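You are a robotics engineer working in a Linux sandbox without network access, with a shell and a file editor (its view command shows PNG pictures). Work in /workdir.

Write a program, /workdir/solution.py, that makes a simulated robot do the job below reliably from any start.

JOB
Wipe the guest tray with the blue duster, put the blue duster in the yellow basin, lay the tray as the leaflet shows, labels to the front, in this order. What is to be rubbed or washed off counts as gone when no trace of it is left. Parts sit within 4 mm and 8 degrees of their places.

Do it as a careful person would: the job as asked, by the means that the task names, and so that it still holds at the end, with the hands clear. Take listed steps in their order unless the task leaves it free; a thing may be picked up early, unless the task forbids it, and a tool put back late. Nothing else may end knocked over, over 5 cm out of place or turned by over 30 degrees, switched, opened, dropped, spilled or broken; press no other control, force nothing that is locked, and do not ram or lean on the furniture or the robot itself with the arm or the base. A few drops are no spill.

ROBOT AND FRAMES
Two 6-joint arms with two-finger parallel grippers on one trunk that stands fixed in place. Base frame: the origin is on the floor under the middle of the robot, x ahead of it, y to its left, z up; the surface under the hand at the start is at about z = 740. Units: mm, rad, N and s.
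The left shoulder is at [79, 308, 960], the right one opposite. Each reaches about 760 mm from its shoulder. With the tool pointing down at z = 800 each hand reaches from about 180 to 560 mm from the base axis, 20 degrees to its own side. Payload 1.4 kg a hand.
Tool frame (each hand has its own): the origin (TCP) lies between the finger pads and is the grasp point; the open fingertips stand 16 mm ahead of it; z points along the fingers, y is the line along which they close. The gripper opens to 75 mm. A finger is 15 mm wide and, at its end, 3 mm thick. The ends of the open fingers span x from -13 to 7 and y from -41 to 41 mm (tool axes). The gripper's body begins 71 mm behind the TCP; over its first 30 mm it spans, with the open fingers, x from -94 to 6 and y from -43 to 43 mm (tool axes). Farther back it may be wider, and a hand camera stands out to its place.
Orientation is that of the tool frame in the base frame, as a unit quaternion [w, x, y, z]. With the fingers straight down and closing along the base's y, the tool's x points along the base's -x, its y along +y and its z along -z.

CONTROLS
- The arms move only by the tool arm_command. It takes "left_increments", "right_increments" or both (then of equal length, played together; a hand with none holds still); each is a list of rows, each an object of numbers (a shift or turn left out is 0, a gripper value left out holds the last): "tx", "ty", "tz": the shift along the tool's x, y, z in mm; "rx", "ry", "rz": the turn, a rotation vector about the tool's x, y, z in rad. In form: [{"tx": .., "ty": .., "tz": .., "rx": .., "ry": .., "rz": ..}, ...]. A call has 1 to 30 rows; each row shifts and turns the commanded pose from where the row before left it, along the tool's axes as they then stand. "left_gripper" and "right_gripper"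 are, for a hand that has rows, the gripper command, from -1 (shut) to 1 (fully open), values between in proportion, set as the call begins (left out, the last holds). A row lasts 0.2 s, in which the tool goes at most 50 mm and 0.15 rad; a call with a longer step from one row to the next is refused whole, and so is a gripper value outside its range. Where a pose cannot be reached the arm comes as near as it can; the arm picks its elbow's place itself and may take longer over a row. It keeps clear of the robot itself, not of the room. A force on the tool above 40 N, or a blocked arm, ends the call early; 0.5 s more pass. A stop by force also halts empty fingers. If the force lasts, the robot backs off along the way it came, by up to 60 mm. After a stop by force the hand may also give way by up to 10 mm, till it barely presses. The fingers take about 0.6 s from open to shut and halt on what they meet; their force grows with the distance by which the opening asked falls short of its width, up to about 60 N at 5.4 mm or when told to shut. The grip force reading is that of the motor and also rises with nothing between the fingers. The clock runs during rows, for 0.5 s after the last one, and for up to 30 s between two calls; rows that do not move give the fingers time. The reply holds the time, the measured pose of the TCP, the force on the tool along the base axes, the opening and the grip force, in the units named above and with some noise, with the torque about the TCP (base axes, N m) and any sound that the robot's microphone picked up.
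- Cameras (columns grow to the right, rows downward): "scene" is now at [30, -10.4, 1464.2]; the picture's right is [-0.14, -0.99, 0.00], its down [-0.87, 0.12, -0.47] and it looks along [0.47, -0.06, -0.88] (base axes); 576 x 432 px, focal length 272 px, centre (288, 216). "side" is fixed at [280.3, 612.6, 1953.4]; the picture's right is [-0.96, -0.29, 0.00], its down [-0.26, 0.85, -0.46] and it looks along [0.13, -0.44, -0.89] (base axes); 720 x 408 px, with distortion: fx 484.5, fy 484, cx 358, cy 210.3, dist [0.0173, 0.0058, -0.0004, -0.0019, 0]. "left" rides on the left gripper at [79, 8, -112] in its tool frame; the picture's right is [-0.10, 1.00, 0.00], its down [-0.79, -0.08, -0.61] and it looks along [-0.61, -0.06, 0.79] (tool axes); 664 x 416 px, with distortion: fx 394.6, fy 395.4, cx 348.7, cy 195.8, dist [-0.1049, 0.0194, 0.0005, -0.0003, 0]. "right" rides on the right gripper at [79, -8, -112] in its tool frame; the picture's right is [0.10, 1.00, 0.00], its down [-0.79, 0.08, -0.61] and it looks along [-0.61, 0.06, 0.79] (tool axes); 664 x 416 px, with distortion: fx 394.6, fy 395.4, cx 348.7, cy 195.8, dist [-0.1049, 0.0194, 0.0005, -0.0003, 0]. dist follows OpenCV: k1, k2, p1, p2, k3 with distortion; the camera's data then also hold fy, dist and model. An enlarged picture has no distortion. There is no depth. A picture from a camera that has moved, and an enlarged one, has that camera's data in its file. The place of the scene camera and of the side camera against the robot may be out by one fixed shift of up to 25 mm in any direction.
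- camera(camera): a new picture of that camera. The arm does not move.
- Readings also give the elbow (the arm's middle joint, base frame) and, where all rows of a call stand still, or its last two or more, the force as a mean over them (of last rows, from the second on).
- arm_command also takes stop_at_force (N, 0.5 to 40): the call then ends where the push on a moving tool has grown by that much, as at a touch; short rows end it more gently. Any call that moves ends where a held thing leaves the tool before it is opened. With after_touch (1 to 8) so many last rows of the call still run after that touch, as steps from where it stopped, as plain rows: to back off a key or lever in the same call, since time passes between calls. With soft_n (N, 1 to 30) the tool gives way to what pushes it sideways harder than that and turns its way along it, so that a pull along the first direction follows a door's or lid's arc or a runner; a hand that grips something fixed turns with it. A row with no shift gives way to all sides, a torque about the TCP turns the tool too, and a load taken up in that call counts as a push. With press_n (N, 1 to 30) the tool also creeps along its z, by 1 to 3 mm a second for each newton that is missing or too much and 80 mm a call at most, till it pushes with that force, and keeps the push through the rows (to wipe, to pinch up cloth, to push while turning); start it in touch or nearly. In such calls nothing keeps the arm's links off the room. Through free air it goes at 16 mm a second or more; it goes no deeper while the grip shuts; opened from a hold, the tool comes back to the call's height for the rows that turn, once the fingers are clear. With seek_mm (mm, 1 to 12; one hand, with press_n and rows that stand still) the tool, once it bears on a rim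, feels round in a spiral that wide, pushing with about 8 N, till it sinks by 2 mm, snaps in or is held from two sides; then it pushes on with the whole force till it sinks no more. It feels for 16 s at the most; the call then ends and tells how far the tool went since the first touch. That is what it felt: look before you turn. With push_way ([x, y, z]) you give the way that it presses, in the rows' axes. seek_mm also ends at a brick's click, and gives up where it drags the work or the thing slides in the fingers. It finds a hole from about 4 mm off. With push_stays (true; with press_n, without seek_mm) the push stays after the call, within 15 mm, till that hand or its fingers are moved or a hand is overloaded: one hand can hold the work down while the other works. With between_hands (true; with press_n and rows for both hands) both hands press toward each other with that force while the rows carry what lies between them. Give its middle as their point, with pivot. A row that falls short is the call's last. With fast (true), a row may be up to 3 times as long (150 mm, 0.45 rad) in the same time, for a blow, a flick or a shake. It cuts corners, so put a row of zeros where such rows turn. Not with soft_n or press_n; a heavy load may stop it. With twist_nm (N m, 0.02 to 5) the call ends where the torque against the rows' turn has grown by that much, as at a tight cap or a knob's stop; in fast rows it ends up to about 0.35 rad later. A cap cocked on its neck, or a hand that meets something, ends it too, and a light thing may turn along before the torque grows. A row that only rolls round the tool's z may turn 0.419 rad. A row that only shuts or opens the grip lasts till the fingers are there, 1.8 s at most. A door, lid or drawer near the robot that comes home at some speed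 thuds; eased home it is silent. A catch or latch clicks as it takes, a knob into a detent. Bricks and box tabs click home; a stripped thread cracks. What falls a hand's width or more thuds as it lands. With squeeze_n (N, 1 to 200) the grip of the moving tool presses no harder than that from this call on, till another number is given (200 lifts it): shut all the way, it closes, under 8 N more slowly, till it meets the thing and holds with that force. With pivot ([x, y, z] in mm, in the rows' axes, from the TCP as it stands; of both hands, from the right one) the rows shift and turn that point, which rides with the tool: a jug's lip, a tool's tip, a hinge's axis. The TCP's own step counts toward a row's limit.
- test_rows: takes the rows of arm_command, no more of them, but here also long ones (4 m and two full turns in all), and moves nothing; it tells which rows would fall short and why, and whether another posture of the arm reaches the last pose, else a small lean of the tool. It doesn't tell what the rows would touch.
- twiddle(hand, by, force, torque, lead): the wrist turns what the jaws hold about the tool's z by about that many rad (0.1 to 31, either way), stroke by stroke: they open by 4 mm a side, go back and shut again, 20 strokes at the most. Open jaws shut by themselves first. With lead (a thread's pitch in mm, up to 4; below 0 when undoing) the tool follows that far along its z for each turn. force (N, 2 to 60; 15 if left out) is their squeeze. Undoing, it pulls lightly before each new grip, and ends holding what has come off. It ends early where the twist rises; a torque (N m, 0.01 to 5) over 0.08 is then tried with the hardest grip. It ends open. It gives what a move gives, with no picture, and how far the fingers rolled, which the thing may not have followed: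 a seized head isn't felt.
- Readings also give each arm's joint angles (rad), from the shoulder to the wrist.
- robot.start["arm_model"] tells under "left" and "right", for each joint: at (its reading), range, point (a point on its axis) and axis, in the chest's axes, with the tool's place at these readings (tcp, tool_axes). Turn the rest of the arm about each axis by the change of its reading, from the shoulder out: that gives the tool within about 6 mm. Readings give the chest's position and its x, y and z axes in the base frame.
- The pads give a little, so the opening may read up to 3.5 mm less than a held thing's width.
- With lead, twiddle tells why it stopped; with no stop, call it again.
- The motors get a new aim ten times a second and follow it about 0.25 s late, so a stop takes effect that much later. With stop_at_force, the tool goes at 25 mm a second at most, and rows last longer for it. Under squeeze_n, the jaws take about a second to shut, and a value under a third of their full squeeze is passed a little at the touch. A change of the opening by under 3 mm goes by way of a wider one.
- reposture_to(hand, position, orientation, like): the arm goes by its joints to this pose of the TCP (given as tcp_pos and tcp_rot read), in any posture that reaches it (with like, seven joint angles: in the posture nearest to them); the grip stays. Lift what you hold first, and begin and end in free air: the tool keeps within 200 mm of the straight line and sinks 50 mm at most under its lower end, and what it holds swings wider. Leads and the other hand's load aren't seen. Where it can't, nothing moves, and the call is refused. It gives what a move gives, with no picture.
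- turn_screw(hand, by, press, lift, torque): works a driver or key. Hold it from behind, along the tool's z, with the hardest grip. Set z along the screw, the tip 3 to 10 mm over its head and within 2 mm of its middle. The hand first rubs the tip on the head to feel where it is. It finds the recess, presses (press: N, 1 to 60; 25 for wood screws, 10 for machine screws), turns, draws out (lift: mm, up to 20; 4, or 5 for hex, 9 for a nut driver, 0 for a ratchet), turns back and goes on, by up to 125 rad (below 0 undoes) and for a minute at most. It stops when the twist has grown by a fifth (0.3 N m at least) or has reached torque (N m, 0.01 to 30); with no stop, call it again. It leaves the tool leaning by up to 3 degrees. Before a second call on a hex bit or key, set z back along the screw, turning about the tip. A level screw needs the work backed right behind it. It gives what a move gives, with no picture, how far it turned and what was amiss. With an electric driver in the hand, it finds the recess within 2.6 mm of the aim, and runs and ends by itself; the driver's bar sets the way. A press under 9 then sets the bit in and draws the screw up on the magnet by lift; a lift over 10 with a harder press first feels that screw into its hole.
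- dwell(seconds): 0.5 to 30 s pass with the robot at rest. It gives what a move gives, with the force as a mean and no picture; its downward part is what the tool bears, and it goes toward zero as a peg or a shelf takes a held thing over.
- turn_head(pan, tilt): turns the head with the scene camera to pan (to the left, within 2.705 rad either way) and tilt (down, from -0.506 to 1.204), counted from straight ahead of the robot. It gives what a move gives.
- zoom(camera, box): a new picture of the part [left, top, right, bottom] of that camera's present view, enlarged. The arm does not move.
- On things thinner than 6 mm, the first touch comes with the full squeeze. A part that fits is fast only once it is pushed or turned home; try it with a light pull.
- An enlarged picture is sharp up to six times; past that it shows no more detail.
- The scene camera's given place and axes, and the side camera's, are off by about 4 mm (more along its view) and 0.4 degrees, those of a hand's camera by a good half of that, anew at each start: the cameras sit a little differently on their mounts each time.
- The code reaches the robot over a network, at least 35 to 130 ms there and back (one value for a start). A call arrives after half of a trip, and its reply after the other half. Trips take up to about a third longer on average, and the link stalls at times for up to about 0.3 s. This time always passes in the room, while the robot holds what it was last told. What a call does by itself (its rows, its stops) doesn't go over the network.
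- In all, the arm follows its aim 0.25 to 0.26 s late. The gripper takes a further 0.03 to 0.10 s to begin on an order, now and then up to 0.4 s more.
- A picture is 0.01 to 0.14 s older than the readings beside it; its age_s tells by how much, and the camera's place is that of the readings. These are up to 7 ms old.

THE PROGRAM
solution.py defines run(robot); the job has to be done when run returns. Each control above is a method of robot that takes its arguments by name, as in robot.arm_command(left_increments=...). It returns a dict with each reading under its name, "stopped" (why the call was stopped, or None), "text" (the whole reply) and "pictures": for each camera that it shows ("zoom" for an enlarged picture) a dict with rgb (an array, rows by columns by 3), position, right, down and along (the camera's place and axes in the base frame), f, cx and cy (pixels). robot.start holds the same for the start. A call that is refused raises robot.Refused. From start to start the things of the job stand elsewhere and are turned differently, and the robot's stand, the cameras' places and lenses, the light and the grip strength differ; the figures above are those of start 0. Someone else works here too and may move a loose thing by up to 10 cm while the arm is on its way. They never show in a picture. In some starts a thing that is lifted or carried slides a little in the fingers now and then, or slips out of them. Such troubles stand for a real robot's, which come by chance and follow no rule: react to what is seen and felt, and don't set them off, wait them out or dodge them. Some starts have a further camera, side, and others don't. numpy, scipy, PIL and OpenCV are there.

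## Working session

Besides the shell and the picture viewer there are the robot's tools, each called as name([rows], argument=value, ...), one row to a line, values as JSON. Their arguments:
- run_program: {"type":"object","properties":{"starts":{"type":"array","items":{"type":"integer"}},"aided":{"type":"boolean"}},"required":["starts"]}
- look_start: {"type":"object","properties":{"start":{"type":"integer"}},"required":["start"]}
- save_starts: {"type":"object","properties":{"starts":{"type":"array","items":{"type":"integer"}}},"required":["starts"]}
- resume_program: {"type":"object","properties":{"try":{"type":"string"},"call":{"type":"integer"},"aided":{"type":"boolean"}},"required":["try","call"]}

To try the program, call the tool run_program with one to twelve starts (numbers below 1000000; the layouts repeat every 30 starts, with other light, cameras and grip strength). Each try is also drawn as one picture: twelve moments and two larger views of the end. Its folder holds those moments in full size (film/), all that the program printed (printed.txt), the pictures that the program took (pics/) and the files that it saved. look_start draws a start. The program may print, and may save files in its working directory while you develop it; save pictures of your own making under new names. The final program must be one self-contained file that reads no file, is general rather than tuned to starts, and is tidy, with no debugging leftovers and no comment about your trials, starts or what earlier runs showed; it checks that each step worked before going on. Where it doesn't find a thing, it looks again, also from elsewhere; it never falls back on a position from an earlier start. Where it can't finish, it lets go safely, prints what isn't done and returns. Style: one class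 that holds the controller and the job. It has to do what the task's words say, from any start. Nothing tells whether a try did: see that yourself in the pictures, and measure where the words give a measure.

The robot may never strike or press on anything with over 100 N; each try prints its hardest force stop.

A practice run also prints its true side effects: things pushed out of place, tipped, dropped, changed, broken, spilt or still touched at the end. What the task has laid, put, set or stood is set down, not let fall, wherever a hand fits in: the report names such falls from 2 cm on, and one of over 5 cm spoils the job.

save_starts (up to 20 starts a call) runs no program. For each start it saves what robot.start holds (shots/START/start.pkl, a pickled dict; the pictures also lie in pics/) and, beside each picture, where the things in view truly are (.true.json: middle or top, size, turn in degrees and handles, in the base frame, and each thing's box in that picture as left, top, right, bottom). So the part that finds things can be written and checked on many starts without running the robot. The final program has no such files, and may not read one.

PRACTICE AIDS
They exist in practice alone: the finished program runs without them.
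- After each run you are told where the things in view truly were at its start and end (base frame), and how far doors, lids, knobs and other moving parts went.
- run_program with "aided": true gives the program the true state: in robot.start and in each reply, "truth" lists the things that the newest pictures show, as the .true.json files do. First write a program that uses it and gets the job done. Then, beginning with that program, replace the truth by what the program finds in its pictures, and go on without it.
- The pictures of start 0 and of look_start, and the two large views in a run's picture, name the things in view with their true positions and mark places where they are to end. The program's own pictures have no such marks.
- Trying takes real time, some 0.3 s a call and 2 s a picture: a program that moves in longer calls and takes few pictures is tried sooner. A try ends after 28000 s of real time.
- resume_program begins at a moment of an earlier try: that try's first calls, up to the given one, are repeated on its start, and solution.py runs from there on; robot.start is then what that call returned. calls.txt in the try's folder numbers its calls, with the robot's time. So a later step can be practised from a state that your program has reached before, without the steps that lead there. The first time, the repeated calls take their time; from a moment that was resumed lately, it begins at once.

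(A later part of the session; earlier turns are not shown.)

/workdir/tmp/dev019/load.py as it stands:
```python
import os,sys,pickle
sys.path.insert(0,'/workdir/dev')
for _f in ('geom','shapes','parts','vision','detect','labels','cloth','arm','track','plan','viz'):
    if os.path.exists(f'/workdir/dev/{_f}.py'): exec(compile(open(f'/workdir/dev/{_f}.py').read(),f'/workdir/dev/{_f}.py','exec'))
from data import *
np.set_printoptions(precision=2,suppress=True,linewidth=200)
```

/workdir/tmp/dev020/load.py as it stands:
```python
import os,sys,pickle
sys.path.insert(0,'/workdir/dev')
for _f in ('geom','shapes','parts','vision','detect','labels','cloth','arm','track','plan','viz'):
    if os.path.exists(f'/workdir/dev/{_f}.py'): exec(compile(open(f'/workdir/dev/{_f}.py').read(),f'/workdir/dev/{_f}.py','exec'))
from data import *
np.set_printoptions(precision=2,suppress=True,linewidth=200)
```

```bash
cd /workdir && cat dev/vision.py dev/detect.py
```

```text
# ---------------------------------------------------------------- pictures

def make_view(picture, T):
    """A picture with its camera's pose; its blinds are the parts of the robot that hide things in it."""
    rgb = picture["rgb"].astype(np.float32)
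    return Record(rgb=rgb, smooth=cv2.GaussianBlur(rgb, (0, 0), 0.7), T=T, f=picture["f"], blinds=[PLATE],
                  centre=np.array([picture["cx"], picture["cy"]]) - 0.5)


def given_pose(picture):
    return squared(pose(np.c_[picture["right"], picture["down"], picture["along"]], picture["position"]))


def project(view, points):
    local = (points - view.T[:3, 3]) @ view.T[:3, :3]
    depth = np.maximum(local[..., 2], 1.0)
    return view.centre + view.f * local[..., :2] / depth[..., None], depth


def on_level(view, pixels, z):
    """Where the rays through these pixels meet the level z."""
    pixels = np.asarray(pixels, float)
    rays = np.concatenate([(pixels - view.centre) / view.f, np.ones_like(pixels[..., :1])], -1)
    rays = rays @ view.T[:3, :3].T
    return view.T[:3, 3] + rays * ((z - view.T[2, 3]) / rays[..., 2:])


def in_frame(view, pixels, margin=2):
    size = np.array(view.rgb.shape[1::-1])
    return ((pixels > margin) & (pixels < size - 1 - margin)).all(-1)


def sample(image, pixels):
    """Interpolated image values at a two-dimensional array of pixel positions."""
    pixels = pixels.astype(np.float32)
    return np.concatenate([cv2.remap(image, pixels[k:k + 30000], None, cv2.INTER_LINEAR,
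                                     borderMode=cv2.BORDER_REPLICATE)
                           for k in range(0, len(pixels), 30000)])


def hidden(eye, points, screen, T, margin):
    """Which points lie behind or in the convex screen (grown by the margin) that stands at T."""
    middle, rays = apply(T, screen.middle) - eye, points - eye
    near = middle @ middle - (rays @ middle) ** 2 / dot(rays, rays) < (screen.radius + 2 * abs(margin)) ** 2
    if near.any():
        start = screen.planes[:, :3] @ apply(inv(T), eye) + screen.planes[:, 3] - margin
        rate = rays[near] @ T[:3, :3] @ screen.planes[:, :3].T
        cross = -start / np.where(np.abs(rate) < 1e-9, 1e-9, rate)
        enter = np.where(rate < 0, cross, 0).max(1)
        near[near] = enter < np.minimum(np.where(rate >= 0, cross, 1).min(1), 1)
    return near


def contour(shape, T, eye):
    """Points and tangents of the edges that a shape at T shows to an eye."""
    eye = apply(inv(T), eye)
    edges = shape.edges
    points, tangents, first, second = (edges[:, k:k + 3] for k in (0, 3, 6, 9))
    sight = unit(eye - points)
    a, b = dot(first, sight) > 0, dot(second, sight) > 0
    middle = unit(first + second)
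    across = unit(np.cross(tangents, sight))
    across *= np.sign(dot(across, middle))[:, None]
    points = points + edges[:, 12:] * np.where((a & b)[:, None], middle, across)
    shown = (a | b) & ~(a & b & (edges[:, 12] > 1.6))
    points, tangents = [points[shown]], [tangents[shown]]
    z, radius, slope = shape.wall.T
    cosine = (radius + slope * (eye[2] - z)) / max(np.hypot(*eye[:2]), 1e-6)
    z, radius, slope, cosine = (v[np.abs(cosine) < 0.98] for v in (z, radius, slope, cosine))
    for side in (-1, 1):
        angle = np.arctan2(eye[1], eye[0]) + side * np.arccos(cosine)
        c, s = np.cos(angle), np.sin(angle)
        points.append(np.c_[radius * c, radius * s, z])
        tangents.append(unit(np.c_[slope * c, slope * s, np.ones_like(z)]))
    points, tangents = np.vstack(points), np.vstack(tangents)
    for screen in shape.screens:
        shown = ~hidden(eye, points, screen, np.eye(4), -0.6)
        points, tangents = points[shown], tangents[shown]
    return apply(T, points), tangents @ T[:3, :3].T


def unobstructed(eye, points, owners, things):
    """Which points no thing hides; owners holds for each point the id of the thing it lies on."""
    shown = np.ones(len(points), bool)
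    for thing in things:
        for screen in thing.shape.screens:
            shown &= (owners == id(thing)) | ~hidden(eye, points, screen, thing.T, thing.shape.halo)
    return shown


def visible_edges(view, things, screens):
    """The edges that the picture should show, each with the number of its thing."""
    eye = view.T[:3, 3]
    found = [contour(thing.shape, thing.T, eye) for thing in things]
    points, tangents = (np.vstack([f[k] for f in found]) for k in (0, 1))
    numbers = np.repeat(np.arange(len(things)), [len(f[0]) for f in found])
    pixels, depth = project(view, points)
    along = project(view, points + tangents)[0] - pixels
    keep = in_frame(view, pixels) & (depth > 30) & (np.linalg.norm(along, axis=1) * depth > 0.2 * view.f)
    if keep.any():
        keep[keep] = unobstructed(eye, points[keep], np.array([id(thing) for thing in things])[numbers[keep]], screens)
    return Record(points=points[keep], pixels=pixels[keep], depth=depth[keep], numbers=numbers[keep],
                  normals=unit(along[keep])[:, ::-1] * [1, -1])


def edge_profiles(view, edges, reach):
    """How strongly the colour steps across each edge, at offsets from -reach to reach pixels."""
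    offsets = np.arange(-reach - 1, reach + 2)[None, :, None]
    line = edges.pixels[:, None] + offsets * edges.normals[:, None]
    along = edges.normals[:, None, ::-1] * [1, -1]
    before, centre, after = (sample(view.smooth, line + k * along) for k in (-1.5, 0, 1.5))
    colour = (before + centre + after) / 3
    level = cv2.blur(colour.mean(-1), (5, 1))[:, 1:-1] + 20

    def size(step):
        grey = step.mean(-1, keepdims=True)
        return np.sqrt(grey[..., 0] ** 2 + 1.5 * ((step - grey) ** 2).sum(-1)) / level

    across, lengthwise = size(colour[:, 2:] - colour[:, :-2]), size((after - before)[:, 1:-1])
    return np.maximum(across - 0.5 * lengthwise, 0) * in_frame(view, line[:, 1:-1], 1)


def edge_peaks(profiles):
    """Saturated strength of each local maximum of the profiles, and its refined offset."""
    before, here, after = profiles[:, :-2], profiles[:, 1:-1], profiles[:, 2:]
    peak = (here >= before) & (here > after)
    shift = 0.5 * (before - after) / np.minimum(before - 2 * here + after, -1e-6)
    offset = np.arange(here.shape[1]) - here.shape[1] // 2 + np.where(peak, shift, 0)
    rival = maximum_filter1d(here, 9, axis=1)
    return peak * here ** 2 / (here ** 2 + 0.05 ** 2) * np.sqrt(here / (rival + 1e-6)), offset


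def edge_rates(view, edges, pivot):
    """Pixels that each edge moves across itself for a shift of, and a turn about, the pivot."""
    R = view.T[:3, :3]
    ray = (edges.pixels - view.centre) / view.f
    slope = np.c_[edges.normals, -dot(edges.normals, ray)] * (view.f / edges.depth)[:, None] @ R.T
    return np.c_[slope, np.cross(edges.points - pivot, slope)]


def reach_of(rates):
    """Pixels by which most edges move for a step as large as expected."""
    return np.percentile(np.linalg.norm(rates, axis=1), 80) if len(rates) > 12 else 0.0


def search_step(strength, rates, rng):
    """The step, in units of its prior spread, that puts the most edges on colour steps."""
    size, middle = rates.shape[1], strength.shape[1] // 2
    if reach_of(rates) < 1.5:
        return np.zeros(size)
    rows = rng.permutation(len(rates))[:65 * size]
    strength, rates = strength[rows], rates[rows]
    extent = np.sqrt((rates ** 2).sum(1).mean())
    stiffness = rates.T @ rates / len(rates)
    steps = np.vstack([np.zeros(size), 1.2 * rng.standard_normal((40 * size ** 2, size))])
    for blur in np.geomspace(max(extent / 3, 1.5), 0.9, size + 1):
        blurred = strength.copy()
        for d in range(-int(3 * blur), int(3 * blur) + 1):
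            blurred = np.maximum(blurred, np.roll(strength, d, 1) * np.exp(-0.5 * (d / blur) ** 2))
        blurred -= 0.7 * blurred.mean(1, keepdims=True)
        columns = np.clip(np.rint(steps @ rates.T).astype(int) + middle, 0, 2 * middle)
        scores = blurred[np.arange(len(rows)), columns].mean(1) - 0.024 * (steps ** 2).mean(1)
        best = steps[np.argsort(-scores)[:size ** 2]]
        jitter = np.linalg.cholesky(np.linalg.inv(stiffness / (0.4 * blur) ** 2 + 4 * np.eye(size)))
        steps = np.vstack([best, np.repeat(best, 25, 0) + rng.standard_normal((25 * len(best), size)) @ jitter.T])
    return best[0]


def refine_step(strength, offset, rates, noise, width, gone, step):
    """Improves a step, which adds to one gone before, by the colour steps next to the edges."""
    rows = np.arange(len(rates))
    for _ in range(5):
        match = strength / (1 + ((offset - (rates @ step)[:, None]) / width) ** 2) ** 2
        column = match.argmax(1)
        weight = match[rows, column] / noise / 3
        certainty = rates.T @ (rates * weight[:, None]) + np.eye(len(step))
        step = np.linalg.solve(certainty, rates.T @ (weight * offset[rows, column]) - gone)
    return step, certainty


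def level_spread(thing, shift):
    """The spread of sliding and turning for a thing whose ends may be off by a shift."""
    round_one = thing.shape.turns == ROUND and abs(thing.T[2, 2]) > 0.9
    return np.array([shift, shift, 1e-4 if round_one else shift / max(0.7 * thing.shape.radius, 40)])


def fit(view, things, screens, pivot, prior, loose=False):
    """Moves the things as one body until their edges lie on the picture's.

    The prior is the covariance of a shift of, and a turn about, the pivot. If they are loose, each
    may also slide and turn by itself as far as its doubt allows. The result holds the common step
    and what the picture tells of it (information), the share of the edges that was found (support),
    and for each thing its own pose, doubt, support and count of edges.
    """
    rng = np.random.default_rng(0)
    root = np.linalg.cholesky(prior)
    moved = [Record(shape=thing.shape, T=thing.T) for thing in things]
    others = [s for s in screens if not any(s is thing for thing in things)]
    spreads = np.array([level_spread(thing, thing.doubt) for thing in things if loose]).reshape(-1, 3)
    gone = np.zeros(6 + spreads.size)
    result = Record(step=np.zeros(6), information=np.zeros((6, 6)), support=0.0, count=0, motion=np.eye(4),
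                    each=[Record(T=thing.T, doubt=np.inf, support=0.0, count=0) for thing in things])
    for stage, scale, width in (("all", 1.0, 2.5), ("all", 0.25, 2.5), ("each", 1.0, 1.5), ("each", 0.0, 1.0)):
        edges = visible_edges(view, moved, moved + others)
        if len(edges.points) < 12:
            break
        rates = np.zeros((len(edges.points), len(gone)))
        rates[:, :6] = edge_rates(view, edges, pivot + result.step[:3]) @ root
        groups = [(edges.numbers >= 0, slice(0, 6))] if stage == "all" else []
        for k in np.unique(edges.numbers) if loose and stage == "each" else ():
            groups.append((edges.numbers == k, slice(6 + 3 * k, 9 + 3 * k)))
            rates[groups[-1]] = edge_rates(view, edges, middle_of(moved[k]))[groups[-1][0]][:, [0, 1, 5]] * spreads[k]
        extent = scale * max((reach_of(rates[group]) for group in groups), default=0.0)
        strength, offset = edge_peaks(edge_profiles(view, edges, int(min(3 * extent, 120)) + 7))
        step = np.zeros(len(gone))
        for rows, columns in groups:
            step[columns] = scale * search_step(strength[rows], scale * rates[rows, columns], rng)
        noise = 0.5 ** 2 + (0.3 * view.f / edges.depth) ** 2
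        step, certainty = refine_step(strength, offset, rates, noise, width, gone, step)
        gone += step
        found = (strength * np.exp(-(offset - (rates @ step)[:, None]) ** 2 / (4 * noise[:, None]))).max(1)
        left = np.linalg.inv(certainty)
        result.step, result.support, result.count = root @ gone[:6], found.mean(), len(found)
        result.information = np.linalg.inv(root @ left[:6, :6] @ root.T) - np.linalg.inv(prior)
        result.motion = twist(result.step, pivot)
        for k, (thing, copy, own) in enumerate(zip(things, moved, result.each)):
            if loose:
                x, y, turn = gone[6 + 3 * k:9 + 3 * k] * spreads[k]
                own.T = twist(np.array([x, y, 0, 0, 0, turn]), middle_of(thing)) @ thing.T
                own.doubt = thing.doubt * np.sqrt(np.diag(left)[6 + 3 * k:8 + 3 * k].max())
            copy.T = result.motion @ own.T
            own.count = np.count_nonzero(edges.numbers == k)
            own.support = found[edges.numbers == k].sum() / max(own.count, 1)
    return result




# ---------------------------------------------------------------- finding things

SEARCH_AREA = ((130, 900), (-750, 900))


def level_grid(area, step, z):
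    (x0, x1), (y0, y1) = area
    x, y = np.meshgrid(np.arange(x0, x1, step), np.arange(y0, y1, step), indexing="ij")
    return np.stack([x, y, np.full(x.shape, z)], -1)


def table_colour(view, screens=()):
    """The commonest colour in the middle of the table, where nothing stands on it or hides it."""
    places = level_grid(((230, 740), (-520, 680)), 8, TABLE).reshape(-1, 3)
    pixels = project(view, places)[0]
    shown = in_frame(view, pixels) & unobstructed(view.T[:3, 3], places, np.zeros(len(places)), screens)
    for thing in screens:
        if thing.shape is TRAY or thing.shape is BASIN:
            shown &= distance(places, thing.shape.solids[1], thing.T) > 20
    colours = sample(view.smooth, pixels[None, shown if shown.sum() > 50 else slice(None)])[0]
    typical = np.median(colours, 0)
    for reach in (0.3, 0.2, 0.15):
        misses = np.abs(np.log((colours + 4) / (typical + 4))).max(1)
        typical = np.median(colours[misses <= max(reach, misses.min())], 0)
    return typical


def colour_maps(view, screens=()):
    """For each known colour, how likely each pixel has it; the maps are half the picture's size."""
    logs = np.log((cv2.pyrDown(view.rgb) + 4) / (table_colour(view, screens) + 4)).astype(np.float32)
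    red, blue, light = logs[..., 0] - logs[..., 1], logs[..., 2] - logs[..., 1], logs[..., 1]
    maps = {}
    for name, (r, b, level, level_spread) in COLOURS.items():
        size, angle = float(np.hypot(r, b)), np.arctan2(b, r)
        c, s = float(np.cos(angle)), float(np.sin(angle))
        along, across = 0.018 + 0.2 * size, 0.018 + 0.07 * size
        miss = (((c * red + s * blue - size) / along) ** 2 + ((c * blue - s * red) / across) ** 2
                + ((light - level) / level_spread) ** 2)
        maps[name] = (1 + miss / 8) ** -5.5 / (along * across * level_spread)
    total = sum(maps.values()) + 0.5
    return {name: likelihood / total for name, likelihood in maps.items()}


def silhouette(view, thing, scale=1.0):
    pixels = project(view, apply(thing.T, thing.shape.skin[:, :3]))[0]
    return cv2.convexHull(np.rint(pixels * scale).astype(np.int32))


def unclaimed(view, maps, sought, things):
    """The map of a thing's colour, made undecided where others stand and on areas too large for it."""
    likelihood = maps[sought.colour]
    size = int(1.1 * sought.shape.radius * view.f / (view.T[2, 3] - TABLE))
    taken = np.uint8(cv2.morphologyEx(cv2.blur(likelihood, (5, 5)), cv2.MORPH_OPEN, np.ones((size, size))) > 0.3)
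    covered = np.zeros_like(taken)
    for thing in things:
        if thing.shape is not TRAY:
            alike = sought.colour in (thing.colour, "white", "slate")
            cv2.fillConvexPoly(taken if alike else covered, silhouette(view, thing, 0.5), 1)
    likelihood = np.maximum(likelihood, covered * np.float32(0.3))
    return np.where(cv2.dilate(taken, np.ones((3, 3))), np.float32(0.3), likelihood)


def probe(view, image, places, offsets):
    """The values of a half-size map at each offset from each place."""
    a, b = (np.float32(v @ view.T[:3, :3]) for v in (places - view.T[:3, 3], offsets))
    scale = np.float32(view.f / 2) / (a[:, 2:] + b[:, 2])
    columns, rows = ((a[:, k, None] + b[:, k]) * scale + np.float32(view.centre[k] / 2) for k in (0, 1))
    return np.concatenate([cv2.remap(image, columns[k:k + 30000], rows[k:k + 30000], cv2.INTER_LINEAR)
                           for k in range(0, len(places), 30000)])


def colour_scores(view, likelihood, shape, rest, places, yaws):
    """For places and turns: how much more of its colour a shape would cover than lie beside it."""
    skin = shape.skin[shape.tinted & (shape.skin[:, 3:] @ rest[2, :3] > -0.5)]
    skin = skin[np.linspace(0, len(skin) - 1, min(len(skin), 71)).astype(int)]
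    footprint = apply(rest, shape.skin[:, :3])
    outward = rz(np.arange(16) * np.pi / 8 + 0.13)[:, :, 0]
    beside = (footprint[(footprint @ outward.T).argmax(0)] + 9 * outward) * [1, 1, 0]
    beside = np.r_[beside, (beside + np.roll(beside, 1, 0)) / 2]
    outward = np.r_[outward, unit(outward + np.roll(outward, 1, 0))]
    beside, outward = np.r_[beside, beside + footprint[:, 2].max() * UP], np.r_[outward, -outward] + 0.1 * UP
    sight = np.float32(unit(view.T[:3, 3] - places))

    def mean(points, normals):
        facing = np.clip(sight @ np.float32(normals.T), -0.04, 0.25) + np.float32(0.041)
        return dot(probe(view, likelihood, places, points), facing) / facing.sum(1)

    return np.array([mean(apply(T @ rest, skin[:, :3]), skin[:, 3:] @ (T @ rest)[:3, :3].T)
                     - 0.7 * mean(apply(T, beside), apply(T, outward)) for T in pose(rz(yaws))]).T


def best_poses(scores, places, yaws, apart, period, count, least):
    """The highest scoring level poses that differ from each other."""
    found = []
    while len(found) < count and scores.max() > least:
        i, j = np.unravel_index(scores.argmax(), scores.shape)
        found.append(flat(*places[i], yaws[j]))
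        close = np.linalg.norm(places - places[i], axis=1) < apart
        scores[np.ix_(close, np.abs(wrap(yaws - yaws[j], period)) < 0.45)] = least
    return found


def propose(view, likelihood, shape, rest, area, count):
    """The most promising poses of a shape that lies in this way."""
    step = np.clip(shape.radius / 20, 3.5, 10)
    places = level_grid(area, step, TABLE).reshape(-1, 3)
    size = int((0.7 if shape is BASIN else 0.3) * shape.radius * view.f / (view.T[2, 3] - TABLE)) + 1
    near = cv2.dilate(cv2.blur(likelihood, (5, 5)), np.ones((size, size)))
    places = places[probe(view, near, places, apply(rest, shape.middle[None]))[:, 0] > 0.5]
    if not len(places):
        return []
    turns = shape.turns if abs(rest[2, 2]) > 0.9 else ONE_WAY
    yaws = np.zeros(1) if turns == ROUND else np.arange(0, 2 * np.pi / turns - 0.01, np.pi / 24)
    rough = colour_scores(view, likelihood, shape, rest, places, yaws[::6]).max(1)
    places = places[np.argsort(-rough)[:700]]
    scores = colour_scores(view, likelihood, shape, rest, places, yaws)
    return [T @ rest for T in best_poses(scores, places, yaws, 3.5 * step, 2 * np.pi / turns, count, 0.2)]


def fit_level(view, thing, screens, shift):
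    """Fits a thing that may only have slid and turned on what it stands on."""
    x, y, turn = level_spread(thing, shift)
    return fit(view, [thing], screens, middle_of(thing), spread(x, y, 0.01, 1e-4, 1e-4, turn))


def overlap(a, b):
    """Whether two things would stand in one another."""
    if np.linalg.norm(middle_of(a) - middle_of(b)) > a.shape.radius + b.shape.radius:
        return False
    for p, q in ((a, b), (b, a)):
        points = apply(p.T, np.r_[p.shape.skin[:, :3], (p.shape.skin[:, :3] + p.shape.middle) / 2])
        if any(distance(points, body, q.T).min() < -3 for body in q.shape.solids):
            return True
    return np.linalg.norm(middle_of(a) - middle_of(b)) < 8


def support_level(place, known):
    """The height of the table, or of the floor of the tray or the basin, at this place."""
    for thing in known:
        if thing.shape is TRAY or thing.shape is BASIN:
            body = thing.shape.solids[0]
            if (np.abs(apply(inv(thing.T), place)[:2]) < [body.length / 2, body.width / 2]).all():
                return thing.T[2, 3] + thing.shape.floor
    return TABLE


def candidates(view, maps, thing, known, rests, area, count):
    """Poses that a thing may have, each with a measure of how well the picture bears it out."""
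    likelihood = unclaimed(view, maps, thing, known)
    found = []
    for rest in rests:
        for T in propose(view, likelihood, thing.shape, rest, area, count):
            trial = Record(shape=thing.shape, colour=thing.colour, T=T)
            trial.T[2, 3] += support_level(middle_of(trial), known) - TABLE
            result = fit_level(view, trial, known + view.blinds, 4 + thing.shape.radius / 60)
            trial.T = result.motion @ trial.T
            turn = trial.T @ inv(rest)
            tint = colour_scores(view, likelihood, thing.shape, rest, turn[None, :3, 3],
                                 np.array([heading(turn)]))[0, 0]
            shown = result.count / len(contour(thing.shape, trial.T, view.T[:3, 3])[0])
            trial.merit = result.support / thing.shape.crisp * min(0.65 + 0.5 * tint, 1) * min(0.4 + shown, 1)
            found.append(trial)
    return found


def find(view, maps, missing, known, tumbled=False, area=SEARCH_AREA):
    """Gives those of the missing things that the picture shows their poses; the clearest go first."""
    missing, known = list(missing), list(known)
    for least, count in ((0.9, 3), (0.8, 5), (0.65, 7)):
        found = []
        for kind in {(id(thing.shape), thing.colour): thing for thing in missing}.values():
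            alike = sum(thing.shape is kind.shape and thing.colour == kind.colour for thing in missing)
            rests = kind.shape.rests if tumbled else kind.shape.rests[:1]
            found += candidates(view, maps, kind, known, rests, area, count * alike)
        for trial in sorted(found, key=lambda trial: -trial.merit):
            takers = [thing for thing in missing if thing.shape is trial.shape and thing.colour == trial.colour]
            if (takers and trial.merit > least and not any(overlap(trial, other) for other in known)
                    and sum(np.linalg.norm(place - middle_of(trial)) < 15 for place in takers[0].missed_at) < 2):
                takers[0].T, takers[0].doubt = trial.T, 2.5
                missing = [thing for thing in missing if thing is not takers[0]]
                known.append(takers[0])


def find_tray(view, maps, tray):
    """Finds the tray and corrects the camera's height and lean, so that it lies on the table."""
    mask = cv2.morphologyEx(cv2.medianBlur(maps["tray"], 3), cv2.MORPH_CLOSE, np.ones((13, 13)))
    mask = np.dstack([100 + 100 * cv2.pyrUp(mask)] * 3)
    masked = Record(rgb=mask, smooth=mask, T=view.T, f=view.f, centre=view.centre)
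    eye, trials = view.T[:3, 3], []
    for T in propose(view, maps["tray"], TRAY, np.eye(4), SEARCH_AREA, 2):
        points, outward = TRAY.edges[:, :3], TRAY.edges[:, 6:9]
        averted = (dot(outward, points) > 0) & (dot(outward, unit(apply(inv(T), eye) - points)) < 0.1)
        rim = Record(edges=TRAY.edges[averted], wall=TRAY.wall, screens=[])
        depth = np.outer(*[np.r_[unit(T[:3, 3] - eye), 0, 0, 0]] * 2)
        trial = Record(T=T)
        for picture, trial.shape, prior in (
                (masked, rim, spread(10, 10, 5, 0.001, 0.001, 0.06) + 25 ** 2 * depth),
                (masked, rim, spread(4, 4, 3, 0.004, 0.004, 0.01) + 12 ** 2 * depth),
                (view, TRAY, spread(1, 1, 1, 0.007, 0.007, 0.003) + 5 ** 2 * depth)):
            result = fit(picture, [trial], [PLATE], trial.T[:3, 3], prior)
            trial.T, trial.support = result.motion @ trial.T, result.support
        trials.append(trial)
    best = max(trials, key=lambda trial: trial.support, default=None)
    if best and best.support > 0.7 * TRAY.crisp:
        lean = twist(np.r_[0, 0, 0, np.cross(best.T[:3, 2], UP)], eye)
        level = lean @ best.T
        view.T = shifted(lean @ view.T, (TABLE - level[2, 3]) * UP)
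        away = level[:2, 1] @ level[:2, 3] > 0
        tray.T = flat(*level[:2, 3], TABLE, heading(level) + (0 if away else np.pi))


def find_leaflet(view, leaflet):
    """Finds the leaflet by its margin, which is brighter than what lies around it."""
    light = np.log(cv2.pyrDown(view.smooth).min(-1) + 10)
    points, outward = LEAFLET.edges[::2, :3], LEAFLET.edges[::2, 6:9]

    def contrast(places, R, chosen):
        inner, outer = (probe(view, light, places, (points + d * outward)[chosen] @ R.T) for d in (-4, 5))
        return np.tanh((inner - outer) / 0.15).mean(1)

    places = level_grid(SEARCH_AREA, 4, TABLE).reshape(-1, 3)
    rough = contrast(places, rz(-np.pi / 2), np.abs(points[:, 0]) < 45)
    places = places[np.argsort(-rough)[:2500]]
    yaws = np.arange(-0.5, 0.5, 0.02) - np.pi / 2
    scores = np.array([contrast(places, R, slice(None)) for R in rz(yaws)]).T
    for T in best_poses(scores, places, yaws, 20, 2 * np.pi, 3, 0.3):
        trial = Record(shape=LEAFLET, T=T)
        result = fit_level(view, trial, [PLATE], 4.0)
        if result.support > 0.6 * LEAFLET.crisp:
            leaflet.T = result.motion @ T
            return
```

```bash
cd /workdir && cat dev/plan.py
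```

```text
# ---------------------------------------------------------------- planning

PAD = np.array([-3.0, 0.0, 8.0])
LENS_AXIS = np.array([-0.61, 0.0, 0.79])
PARKED = np.array([2.35, 0.3, 1.6, 1.24, 0.0, 0.0])
TUCKED = np.array([1.9, -0.1, 1.8, 1.44, 0.0, 0.0])
CLEAR_HEIGHT = TABLE + 125
REGRASP_COST = 3.0

# The way of a thing's leading corner into a close-fitting place: how far it is short of its side of
# the place, the share of the play that it takes up there, its depth, and the share of the lean.
ENTRY = ((5, 0, -5, 1), (3, 0, 0, 1), (0, 0.8, 4.5, 1), (0, 0.8, 9, 0.9), (0, 0.8, 13, 0.4), (0, 0, 17, 0))


def clearance(points, radii, obstacles):
    """The least gap between each set of spheres and the obstacles, up to 40 mm."""
    gaps = np.full(points.shape[:-1], 40.0)
    radii = np.broadcast_to(radii, gaps.shape)
    for thing in obstacles:
        offset = points - middle_of(thing)
        near = np.einsum("...i,...i", offset, offset) < (thing.shape.radius + radii + 40) ** 2
        for body in thing.shape.solids if near.any() else ():
            gaps[near] = np.minimum(gaps[near], distance(points[near], body, thing.T) - radii[near])
    return gaps.min(-1)


def grasps(thing):
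    """Ways to take a thing: poses of the tool, widths between the pads, and costs."""
    tools, widths, costs = [], [], []
    for place in thing.shape.pinches:
        ways = rz(np.pi * (np.arange(24) / 12 if place.axis is None else np.array([0.5, 1.5]) - place.axis / 2))
        R = ways[:, None] @ ry(np.radians(np.arange(0, 360, 5)))
        poses = thing.T @ pose(R, (ways @ place.point)[:, None] - R @ PAD).reshape(-1, 4, 4)
        tools.append(poses[(poses[:, 2, 2] < -0.42) & (np.abs(poses[:, 2, 1]) < 0.12)])
        widths += [place.width] * len(tools[-1])
        costs += [place.cost] * len(tools[-1])
    return np.vstack(tools), np.array(widths), np.array(costs)


def strained(arm, tools, widths, costs, shortfall):
    """Grasps near these that are askew or fall short, and their poses once the thing has yielded."""
    rng = np.random.default_rng(0)
    nearer = shifted(tools, 0.16 * ([60, 300 * arm.side, 0] - tools[:, :3, 3]) * [1, 1, 0])
    promise = (tools[:, 2, 2] < -0.5) * (joint_room(readings_for(arm, nearer)) > 0) + 1e-3
    chosen = rng.choice(len(tools), 40000, p=promise / promise.sum())
    pitch, yaw, skew, short, high = rng.uniform(-1, 1, (5, len(chosen)))
    tools, ahead = tools[chosen], unit(tools[chosen, :3, 2] * [1, 1, 0])
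    yaw, skew, short, high = 0.45 * yaw ** 3, 0.5 * skew ** 5, shortfall * short ** 2, 8 * high ** 2
    places = apply(tools, PAD) - short[:, None] * ahead + high[:, None] * UP
    square = tools[:, :3, :3] @ ry(0.045 * pitch)
    askew = rz(yaw) @ Rotation.from_rotvec(np.cross(tools[:, :3, 1], UP) * skew[:, None]).as_matrix() @ square
    costs = costs[chosen] + 1 + 6 * np.abs(yaw) + 10 * np.abs(skew) + short / 2.5 + high / 6
    return pose(askew, places - askew @ PAD), pose(square, places - square @ PAD), widths[chosen], costs


def reach_costs(arm, tools, rise, least=0.02):
    """How awkward these poses are for the arm, which also has to get that far above them."""
    room = np.minimum(*(joint_room(readings_for(arm, shifted(tools, z * UP))) for z in (0, rise)))
    tilt = np.arccos(np.clip(-tools[:, 2, 2], -1, 1))
    costs = 1.5 * tilt ** 2 + 1.5 * np.clip(1 - room / 0.25, 0, 1) ** 2
    return np.where((room > least) & (tilt < 1.17 - least), costs, np.inf)


def room_costs(arm, tools, widths, margins, obstacles, thing, ample=14.0, least=1.0):
    """How tight it is for the open hand around a thing at these poses, and the openings that suit."""
    q, costs, openings = readings_for(arm, tools), [], []
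    for margin, cost in margins:
        opening = np.minimum(widths + margin, FULL_OPENING)
        points, radii = arm_spheres(arm.side, q, tools, opening)
        gap = clearance(points, radii, obstacles)
        over_table = points[..., 2] - radii - TABLE
        blocked = (gap < least) | (over_table.min(1) < least + 0.5) | (clearance(points, radii, thing) < 1)
        body = np.minimum(gap, over_table[:, radii > 8].min(1))
        cost = cost + 2.0 * np.clip(1 - body / ample, 0, 1) ** 2 + 0.7 * np.maximum(4 - body, 0)
        costs.append(np.where(blocked, np.inf, cost))
        openings.append(opening)
    best = np.argmin(costs, 0), np.arange(len(tools))
    return np.array(costs)[best], np.array(openings)[best]


def rise_over(T, shape, obstacles):
    """How far a thing at T has to rise to be free of whatever it stands in."""
    probe_points = apply(T, shape.skin[:, :3])
    tops = [apply(other.T, other.shape.skin[:, :3])[:, 2].max() for other in obstacles
            if other.shape.floor and clearance(probe_points, 0.0, [other]) < 8]
    return max([lowest(shape, T)] + tops) - lowest(shape, T)


def pick_options(arm, thing, obstacles, shortfall=None):
    """The best grasps that this arm can take a thing with; given a shortfall, strained ones."""
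    tools, widths, costs = grasps(thing)
    square = tools
    if shortfall is not None and len(tools):
        tools, square, widths, costs = strained(arm, tools, widths, costs, shortfall)
    tips = apply(tools, hand_points(widths + 8)[:, HAND_SPHERES[:, 2] > 0])[..., 2].min(1) - 1.5
    rise = np.maximum(lowest(thing.shape, thing.T) + np.where(widths < 10, 7.0, 3.5) - tips, 0)
    tools, square = shifted(tools, rise[:, None] * UP), shifted(square, rise[:, None] * UP)
    costs = np.where(rise < 10, costs + rise / 6, np.inf)
    costs += reach_costs(arm, tools, rise_over(thing.T, thing.shape, obstacles) + 35)
    order = np.argsort(costs)[:np.isfinite(costs).sum()]
    openings, itself = np.zeros(len(costs)), [] if thing.shape is DUSTER else [thing]
    for batch in np.array_split(order, len(order) // 500 + 1)[:6]:
        tight, openings[batch] = room_costs(arm, tools[batch], widths[batch], ((24, 0), (14, 0.5), (8, 2)),
                                            obstacles, itself)
        costs[batch] += tight
        chosen = np.flatnonzero(np.isfinite(costs) & (openings > 0))
        if len(chosen) > 150:
            break
    return Record(tools=tools[chosen], grips=inv(square[chosen]) @ thing.T, widths=widths[chosen],
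                  openings=openings[chosen], costs=costs[chosen], leeway=0.0)


def move_with(arm, picks, k, **more):
    return Record(arm=arm, tool=picks.tools[k], grip=picks.grips[k], width=picks.widths[k],
                  opening=picks.openings[k], **more)


def best_place(arm, shape, picks, targets, obstacles, final):
    """The cheapest of these grasps and target poses, or nothing; a grasp once taken gets more leeway.

    A final place needs a good view. Where the fingers have no room, the thing is let go a little above.
    """
    drops = np.array([2.5, 5.5, 8.5, 11.5] if final and (shape is SOAP or picks.leeway) else [2.5 * final])
    pick, target, drop = (k.ravel() for k in np.indices((len(picks.costs), len(targets), len(drops))))
    tools = shifted(targets[target] @ inv(picks.grips)[pick], drops[drop, None] * UP)
    grazing = np.clip(0.55 + tools[:, 2, :3] @ LENS_AXIS, 0, 1)
    costs = picks.costs[pick] + (5 if final else 1) * grazing + drop * (1.5 if shape.lead else 0.4)
    costs += reach_costs(arm, tools, rise_over(targets[0], shape, obstacles) + 35, 0.03 - 0.04 * picks.leeway)
    order = np.argsort(costs)[:np.isfinite(costs).sum()]
    best = None
    for batch in np.array_split(order, len(order) // 120 + 1)[:16]:
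        if not len(batch) or best and best.cost < costs[batch[0]] + 0.3:
            break
        tight, openings = room_costs(arm, tools[batch], picks.widths[pick[batch]], ((20, 0), (12, 0.2), (6, 0.6)),
                                     obstacles, [], least=1.5 - 3 * picks.leeway)
        k = np.argmin(costs[batch] + tight)
        if costs[batch[k]] + tight[k] < (best.cost if best else np.inf):
            best = move_with(arm, picks, pick[batch[k]], cost=costs[batch[k]] + tight[k], release=openings[k],
                             target=targets[target[batch[k]]], drop=drops[drop[batch[k]]],
                             kind="lay" if final else "set aside")
    return best


def entry(lead, side, depth):
    """The poses, counted from its seat, that take a thing into a place of this depth by one side."""
    corner, way, lean = lead.corner * side[:3], lead.way * side[:3], lead.lean * side[:3] * side[3]
    return np.array([twist(np.r_[(taken * lead.play - short) * side[3] * way + max(depth - deep, 2.5) * UP,
                                 share * np.cross(UP, lean)], corner) for short, taken, deep, share in ENTRY])


def entries(arm, target, depth, obstacles):
    """The entries that the arm can make with what it holds, the easiest first."""
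    found = []
    for side in ((x, y, 0, scale) for x in (-1, 1) for y in (-1, 1) for scale in (1, 0.6, 0.1)):
        poses = entry(arm.held.shape.lead, np.array(side), depth)
        tools = target @ poses @ inv(arm.grip)
        cost = reach_costs(arm, tools, 0.0, -0.03).max() + 6 * (1 - side[3])
        if np.isfinite(cost):
            gap = clearance(*arm_spheres(arm.side, readings_for(arm, tools), tools, arm.gap), obstacles).min()
            found.append((cost + max(6 - gap, 0) / 2, poses))
    return [poses for _, poses in sorted(found, key=lambda option: option[0])]


def cheapest(moves):
    return min((move for move in moves if move), key=lambda move: move.cost, default=None)


def radius_from(arm, places):
    return np.linalg.norm(places[..., :2] - [60, 300 * arm.side], axis=-1)


def nearest(arms, place):
    return min(arms, key=lambda arm: radius_from(arm, place))


def places_within(region, margin, step):
    """Places on the table that lie within a convex region, grown by a margin."""
    places = level_grid(SEARCH_AREA, step, TABLE).reshape(-1, 3)
    return places[(places[:, :2] @ region[:, :2].T + region[:, 2] < margin).all(1)]


def free_spots(giver, taker, shape, obstacles, region):
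    """Roomy places on the table or the tray where one arm can leave a thing for another, or itself."""
    places = places_within(region, -10, 15)
    around = np.r_[[[0, 0, 12]], 25 * rz(np.arange(8) * np.pi / 4)[:, :, 0] + 30 * UP,
                   70 * rz(np.arange(8) * np.pi / 4)[:, :, 0] + 60 * UP]
    costs = sum(np.clip(1 - clearance(places[:, None] + point, 0.0, obstacles) / 30, 0, 1) for point in around) / 2
    for arm, far in ((giver, 450), (taker, 400)):
        costs += (np.maximum(radius_from(arm, places) - far, 0) + np.maximum(260 - radius_from(arm, places), 0)) / 80
    spots = []
    while len(spots) < 8 and np.isfinite(costs.min()):
        place = places[costs.argmin()]
        costs[np.linalg.norm(places - place, axis=1) < 20 + shape.radius / 3] = np.inf
        spots.append(np.r_[place[:2], support_level(place, obstacles)])
    return spots


def stages_at(spot, shape, rest, obstacles):
    """The poses in which a thing can lie at a spot in this way, well apart from all else."""
    poses = flat(*spot, np.arange(24) * np.pi / 12) @ rest
    points = apply(poses, shape.skin[:, :3])
    points[..., 2] = np.maximum(points[..., 2], TABLE + 16)
    return poses[clearance(points, 0.0, obstacles) > 10]


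def plan_lay(options, shape, targets, obstacles):
    return cheapest(best_place(arm, shape, picks, targets, obstacles, True) for arm, picks in options)


def plan_aside(arms, giver, picks, thing, targets, obstacles, region, rival=np.inf):
    """A move that sets a thing down where it can be taken anew and laid, if that beats the rival."""
    taker = nearest(arms, targets[0, :3, 3])
    rests = thing.shape.rests if thing.T[2, 2] < -0.5 else thing.shape.rests[:1]
    best, budget = None, 14
    for spot in free_spots(giver, taker, thing.shape, obstacles, region):
        for stages in (stages_at(spot, thing.shape, rest, obstacles) for rest in rests):
            for _ in range(4):
                move = len(stages) and budget and best_place(giver, thing.shape, picks, stages, obstacles, False)
                if not move or move.cost + REGRASP_COST + 1 > rival:
                    break
                staged = Record(shape=thing.shape, T=move.target)
                onward = plan_lay([(arm, pick_options(arm, staged, obstacles)) for arm in arms],
                                  thing.shape, targets, obstacles)
                move.cost += REGRASP_COST + (onward.cost if onward else 50)
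                if move.cost < rival:
                    best, rival = move, move.cost
                stages, budget = stages[np.linalg.norm(stages - move.target, axis=(1, 2)) > 0.6], budget - 1
    return best


def plan_move(arms, thing, targets, obstacles, region, ready=True):
    """The next move of a standing thing towards one of the targets; if it is not ready for them, aside."""
    for shortfall in (None, 0.0):
        options = [(arm, pick_options(arm, thing, obstacles, shortfall)) for arm in arms]
        giver, picks = min(options, key=lambda option: option[1].costs.min(initial=np.inf))
        if len(picks.costs):
            direct = plan_lay(options, thing.shape, targets, obstacles) if ready and shortfall is None else None
            rival = direct.cost if direct else np.inf
            if rival < picks.costs.min() + REGRASP_COST + 1:
                return direct
            return plan_aside(arms, giver, picks, thing, targets, obstacles, region, rival) or direct
    return plan_draw(arms, thing, obstacles)


def plan_draw(arms, thing, obstacles):
    """A move that slides a thing along the table, to where it is better in reach."""
    arm = nearest(arms, thing.T[:3, 3])
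    picks = pick_options(arm, thing, obstacles, shortfall=20.0)
    inward = unit(([60, 300 * arm.side, 0] - thing.T[:3, 3]) * [1, 1, 0])
    shares = np.linspace(0.15, 1, 7)[:, None]
    for k in np.argsort(picks.costs)[:60:4]:
        for length, angle in ((length, angle) for length in (90, 60, 35) for angle in (0, -0.4, 0.4, -0.8, 0.8)):
            way = length * rz(angle) @ inward
            tools = shifted(picks.tools[k], shares * way + 3 * UP)
            q = readings_for(arm, tools)
            if (joint_room(q).min() > 0.02
                    and clearance(*arm_spheres(arm.side, q, tools, picks.openings[k]), obstacles).min() > 3
                    and clearance(apply(shifted(thing.T, shares * way + 3 * UP), thing.shape.skin[:, :3]),
                                  0.0, obstacles).min() > 6):
                return move_with(arm, picks, k, cost=picks.costs[k], release=picks.openings[k],
                                 target=shifted(thing.T, way), drop=0.0, kind="draw")
    return None


def viewpoint(arm, point, obstacles, tool=None, outlooks=(380 * UP,)):
    """Readings at which the hand is above all things and its camera sees a point, or nothing.

    They are near to those of a tool pose, if that is given; else the camera is near to an outlook,
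    which is counted from the point.
    """
    swing = np.arctan2(point[1] - 300 * arm.side, point[0] - 60)
    R = [rz(swing + turn) @ ry(np.pi - tilt) for tilt in (-0.3, 0, 0.3, 0.6) for turn in np.arange(-2, 2.1, 0.5)]
    if tool is not None:
        R += [rot(share * np.cross(tool[:3, 2], -UP) + turn * UP) @ tool[:3, :3]
              for share in (0, 0.3, 0.6, 1.0) for turn in (0, -0.4, 0.4, -0.9, 0.9)]
    R = np.array(R)
    seen = arm.mount[:3, 3] + np.outer([190, 230, 270, 310, 350, 400, 460], [-0.39, 0.0, 0.92])
    tools = pose(R[:, None], point - np.einsum("rij,dj->rdi", R, seen)).reshape(-1, 4, 4)
    q = readings_for(arm, tools)
    tools, q = tools[joint_room(q) > 0.04], q[joint_room(q) > 0.04]
    if not len(q):
        return None
    if tool is None:
        costs = np.linalg.norm(apply(tools, arm.mount[:3, 3])[:, None] - point - outlooks, axis=-1).min(1) / 60
    else:
        costs = (np.linalg.norm(np.nan_to_num(q - readings_for(arm, tool)), axis=1)
                 + np.linalg.norm(tools[:, :3, 3] - point, axis=1) / 100)
    points, radii = arm_spheres(arm.side, q, tools, arm.gap)
    costs += np.maximum(CLEAR_HEIGHT - (points[..., 2] - radii).min(1), 0) / 8
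    return q[np.argmin(costs + np.maximum(20 - clearance(points, radii, obstacles), 0))]


def plan_rub(arm, places, obstacles):
    """The cheapest turn of the tool in which the shut hand can pass over all these places."""
    swing = np.arctan2(places[:, 1].mean() - 300 * arm.side, places[:, 0].mean() - 60)
    best = Record(cost=np.inf)
    for tilt in np.arange(-0.3, 0.95, 0.15):
        for spin in np.arange(-1.6, 1.7, 0.4):
            tools = pose(rz(swing) @ ry(np.pi - tilt) @ rz(spin), places)
            cost = reach_costs(arm, tools, 30.0).max() + 0.1 * abs(spin)
            if cost < best.cost:
                cost += room_costs(arm, tools, np.full(len(tools), 10.0), ((0, 0),), obstacles, [], 28.0)[0].max()
                best = min(best, Record(cost=cost, R=tools[0, :3, :3]), key=lambda option: option.cost)
    return best


def moving_spheres(arm, q):
    """The spheres of an arm at these readings, with what it holds."""
    tool = true_tool(arm, q)
    points, radii = arm_spheres(arm.side, q, tool, arm.gap)
    if arm.held is None:
        return points, radii
    skin = apply(arm.grip, arm.held.shape.skin[::2, :3])
    return np.concatenate([points, apply(tool, skin)], -2), np.r_[radii, np.ones(len(skin))]


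def underside(arm, q):
    points, radii = moving_spheres(arm, q)
    return (points[..., 2] - radii).min(-1)


def reachable_part(arm, tools):
    """The readings for a run of poses, as far as the arm can follow it."""
    path = readings_for(arm, tools)
    room = np.nan_to_num(np.minimum(path - JOINT_LOW - [0, 0, 0.1, 0, 0, 0], JOINT_HIGH - path).min(-1), nan=-1)
    return path[np.cumsum(room < 0) == 0]


def raised(arm, path, level=CLEAR_HEIGHT):
    """The path with the arm lifted at the shoulder wherever the hand or its load is below the level."""
    path = path.copy()
    for _ in range(3):
        lever = radius_from(arm, true_tool(arm, path)[:, :3, 3])
        path[:, 1] -= np.maximum(level - underside(arm, path), 0) / np.maximum(lever, 200)
    return path


def ascent(arm, q, level=CLEAR_HEIGHT):
    """A path from these readings as straight up as can be, until hand and load are above the level."""
    tool = true_tool(arm, q)
    height = max(level - underside(arm, q), 0)
    path = np.vstack([q, reachable_part(arm, tool_line(tool, shifted(tool, height * UP), 10.0, 0.1))])
    return np.vstack([path, raised(arm, path[-1:], level)])


def route(arm, start, goal, obstacles):
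    """A path of readings that goes up, over all low things and round the tall ones, and down."""
    up, down = ascent(arm, start), ascent(arm, goal)[::-1]
    start, goal = up[-1], down[0]
    ends = clearance(*moving_spheres(arm, np.array([start, goal])), obstacles).min()
    first, last = (np.r_[q[0], TUCKED[1:5], q[5]] for q in (start, goal))
    paths, gaps = [], []
    for stops in ([], [(start + last) / 2], [(first + goal) / 2], [first], [last], [first, last]):
        stops = [start] + stops + [goal]
        paths.append(raised(arm, np.vstack([joint_line(a, b, int(np.abs(b - a).max() / 0.05) + 1)
                                            for a, b in zip(stops, stops[1:])])))
        gaps.append(clearance(*moving_spheres(arm, paths[-1]), obstacles).min())
        if gaps[-1] > min(25, ends - 2):
            break
    return up, paths[np.argmax(gaps)], down


def paced(side, path, speed):
    """The path, after its first point, in steps of one row each that start and end gently."""
    tools = tool_pose(side, path)
    turns = Rotation.from_matrix(tools[1:, :3, :3] @ np.swapaxes(tools[:-1, :3, :3], 1, 2)).magnitude()
    lengths = np.max([np.linalg.norm(np.diff(tools[:, :3, 3], axis=0), axis=1), 330 * turns,
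                      330 * np.abs(np.diff(path, axis=0)).max(1)], axis=0)
    gone = np.r_[0, np.cumsum(lengths + 1e-6)]
    count = int(gone[-1] / (0.2 * speed) + 1.8)
    steps = np.minimum(np.minimum(np.arange(count), np.arange(count)[::-1]) + 1, 2)
    marks = gone[-1] * np.cumsum(steps) / steps.sum()
    return np.array([np.interp(marks, gone, column) for column in path.T]).T


def aims_for(arm, path):
    """What to command so that the soft joints follow a path: each that moves is led by its friction."""
    anchor, way, aims = arm.q, np.zeros(6), []
    for q in path:
        moves = np.abs(q - anchor) > 0.0015
        way, anchor = np.where(moves, np.sign(q - anchor), way), np.where(moves, q, anchor)
        aims.append(anchor + arm.sag + way * (FRICTION + BACKLASH) + np.abs(way) * arm.play)
    return np.clip(aims, JOINT_LOW - 0.03, JOINT_HIGH + 0.03), way
```

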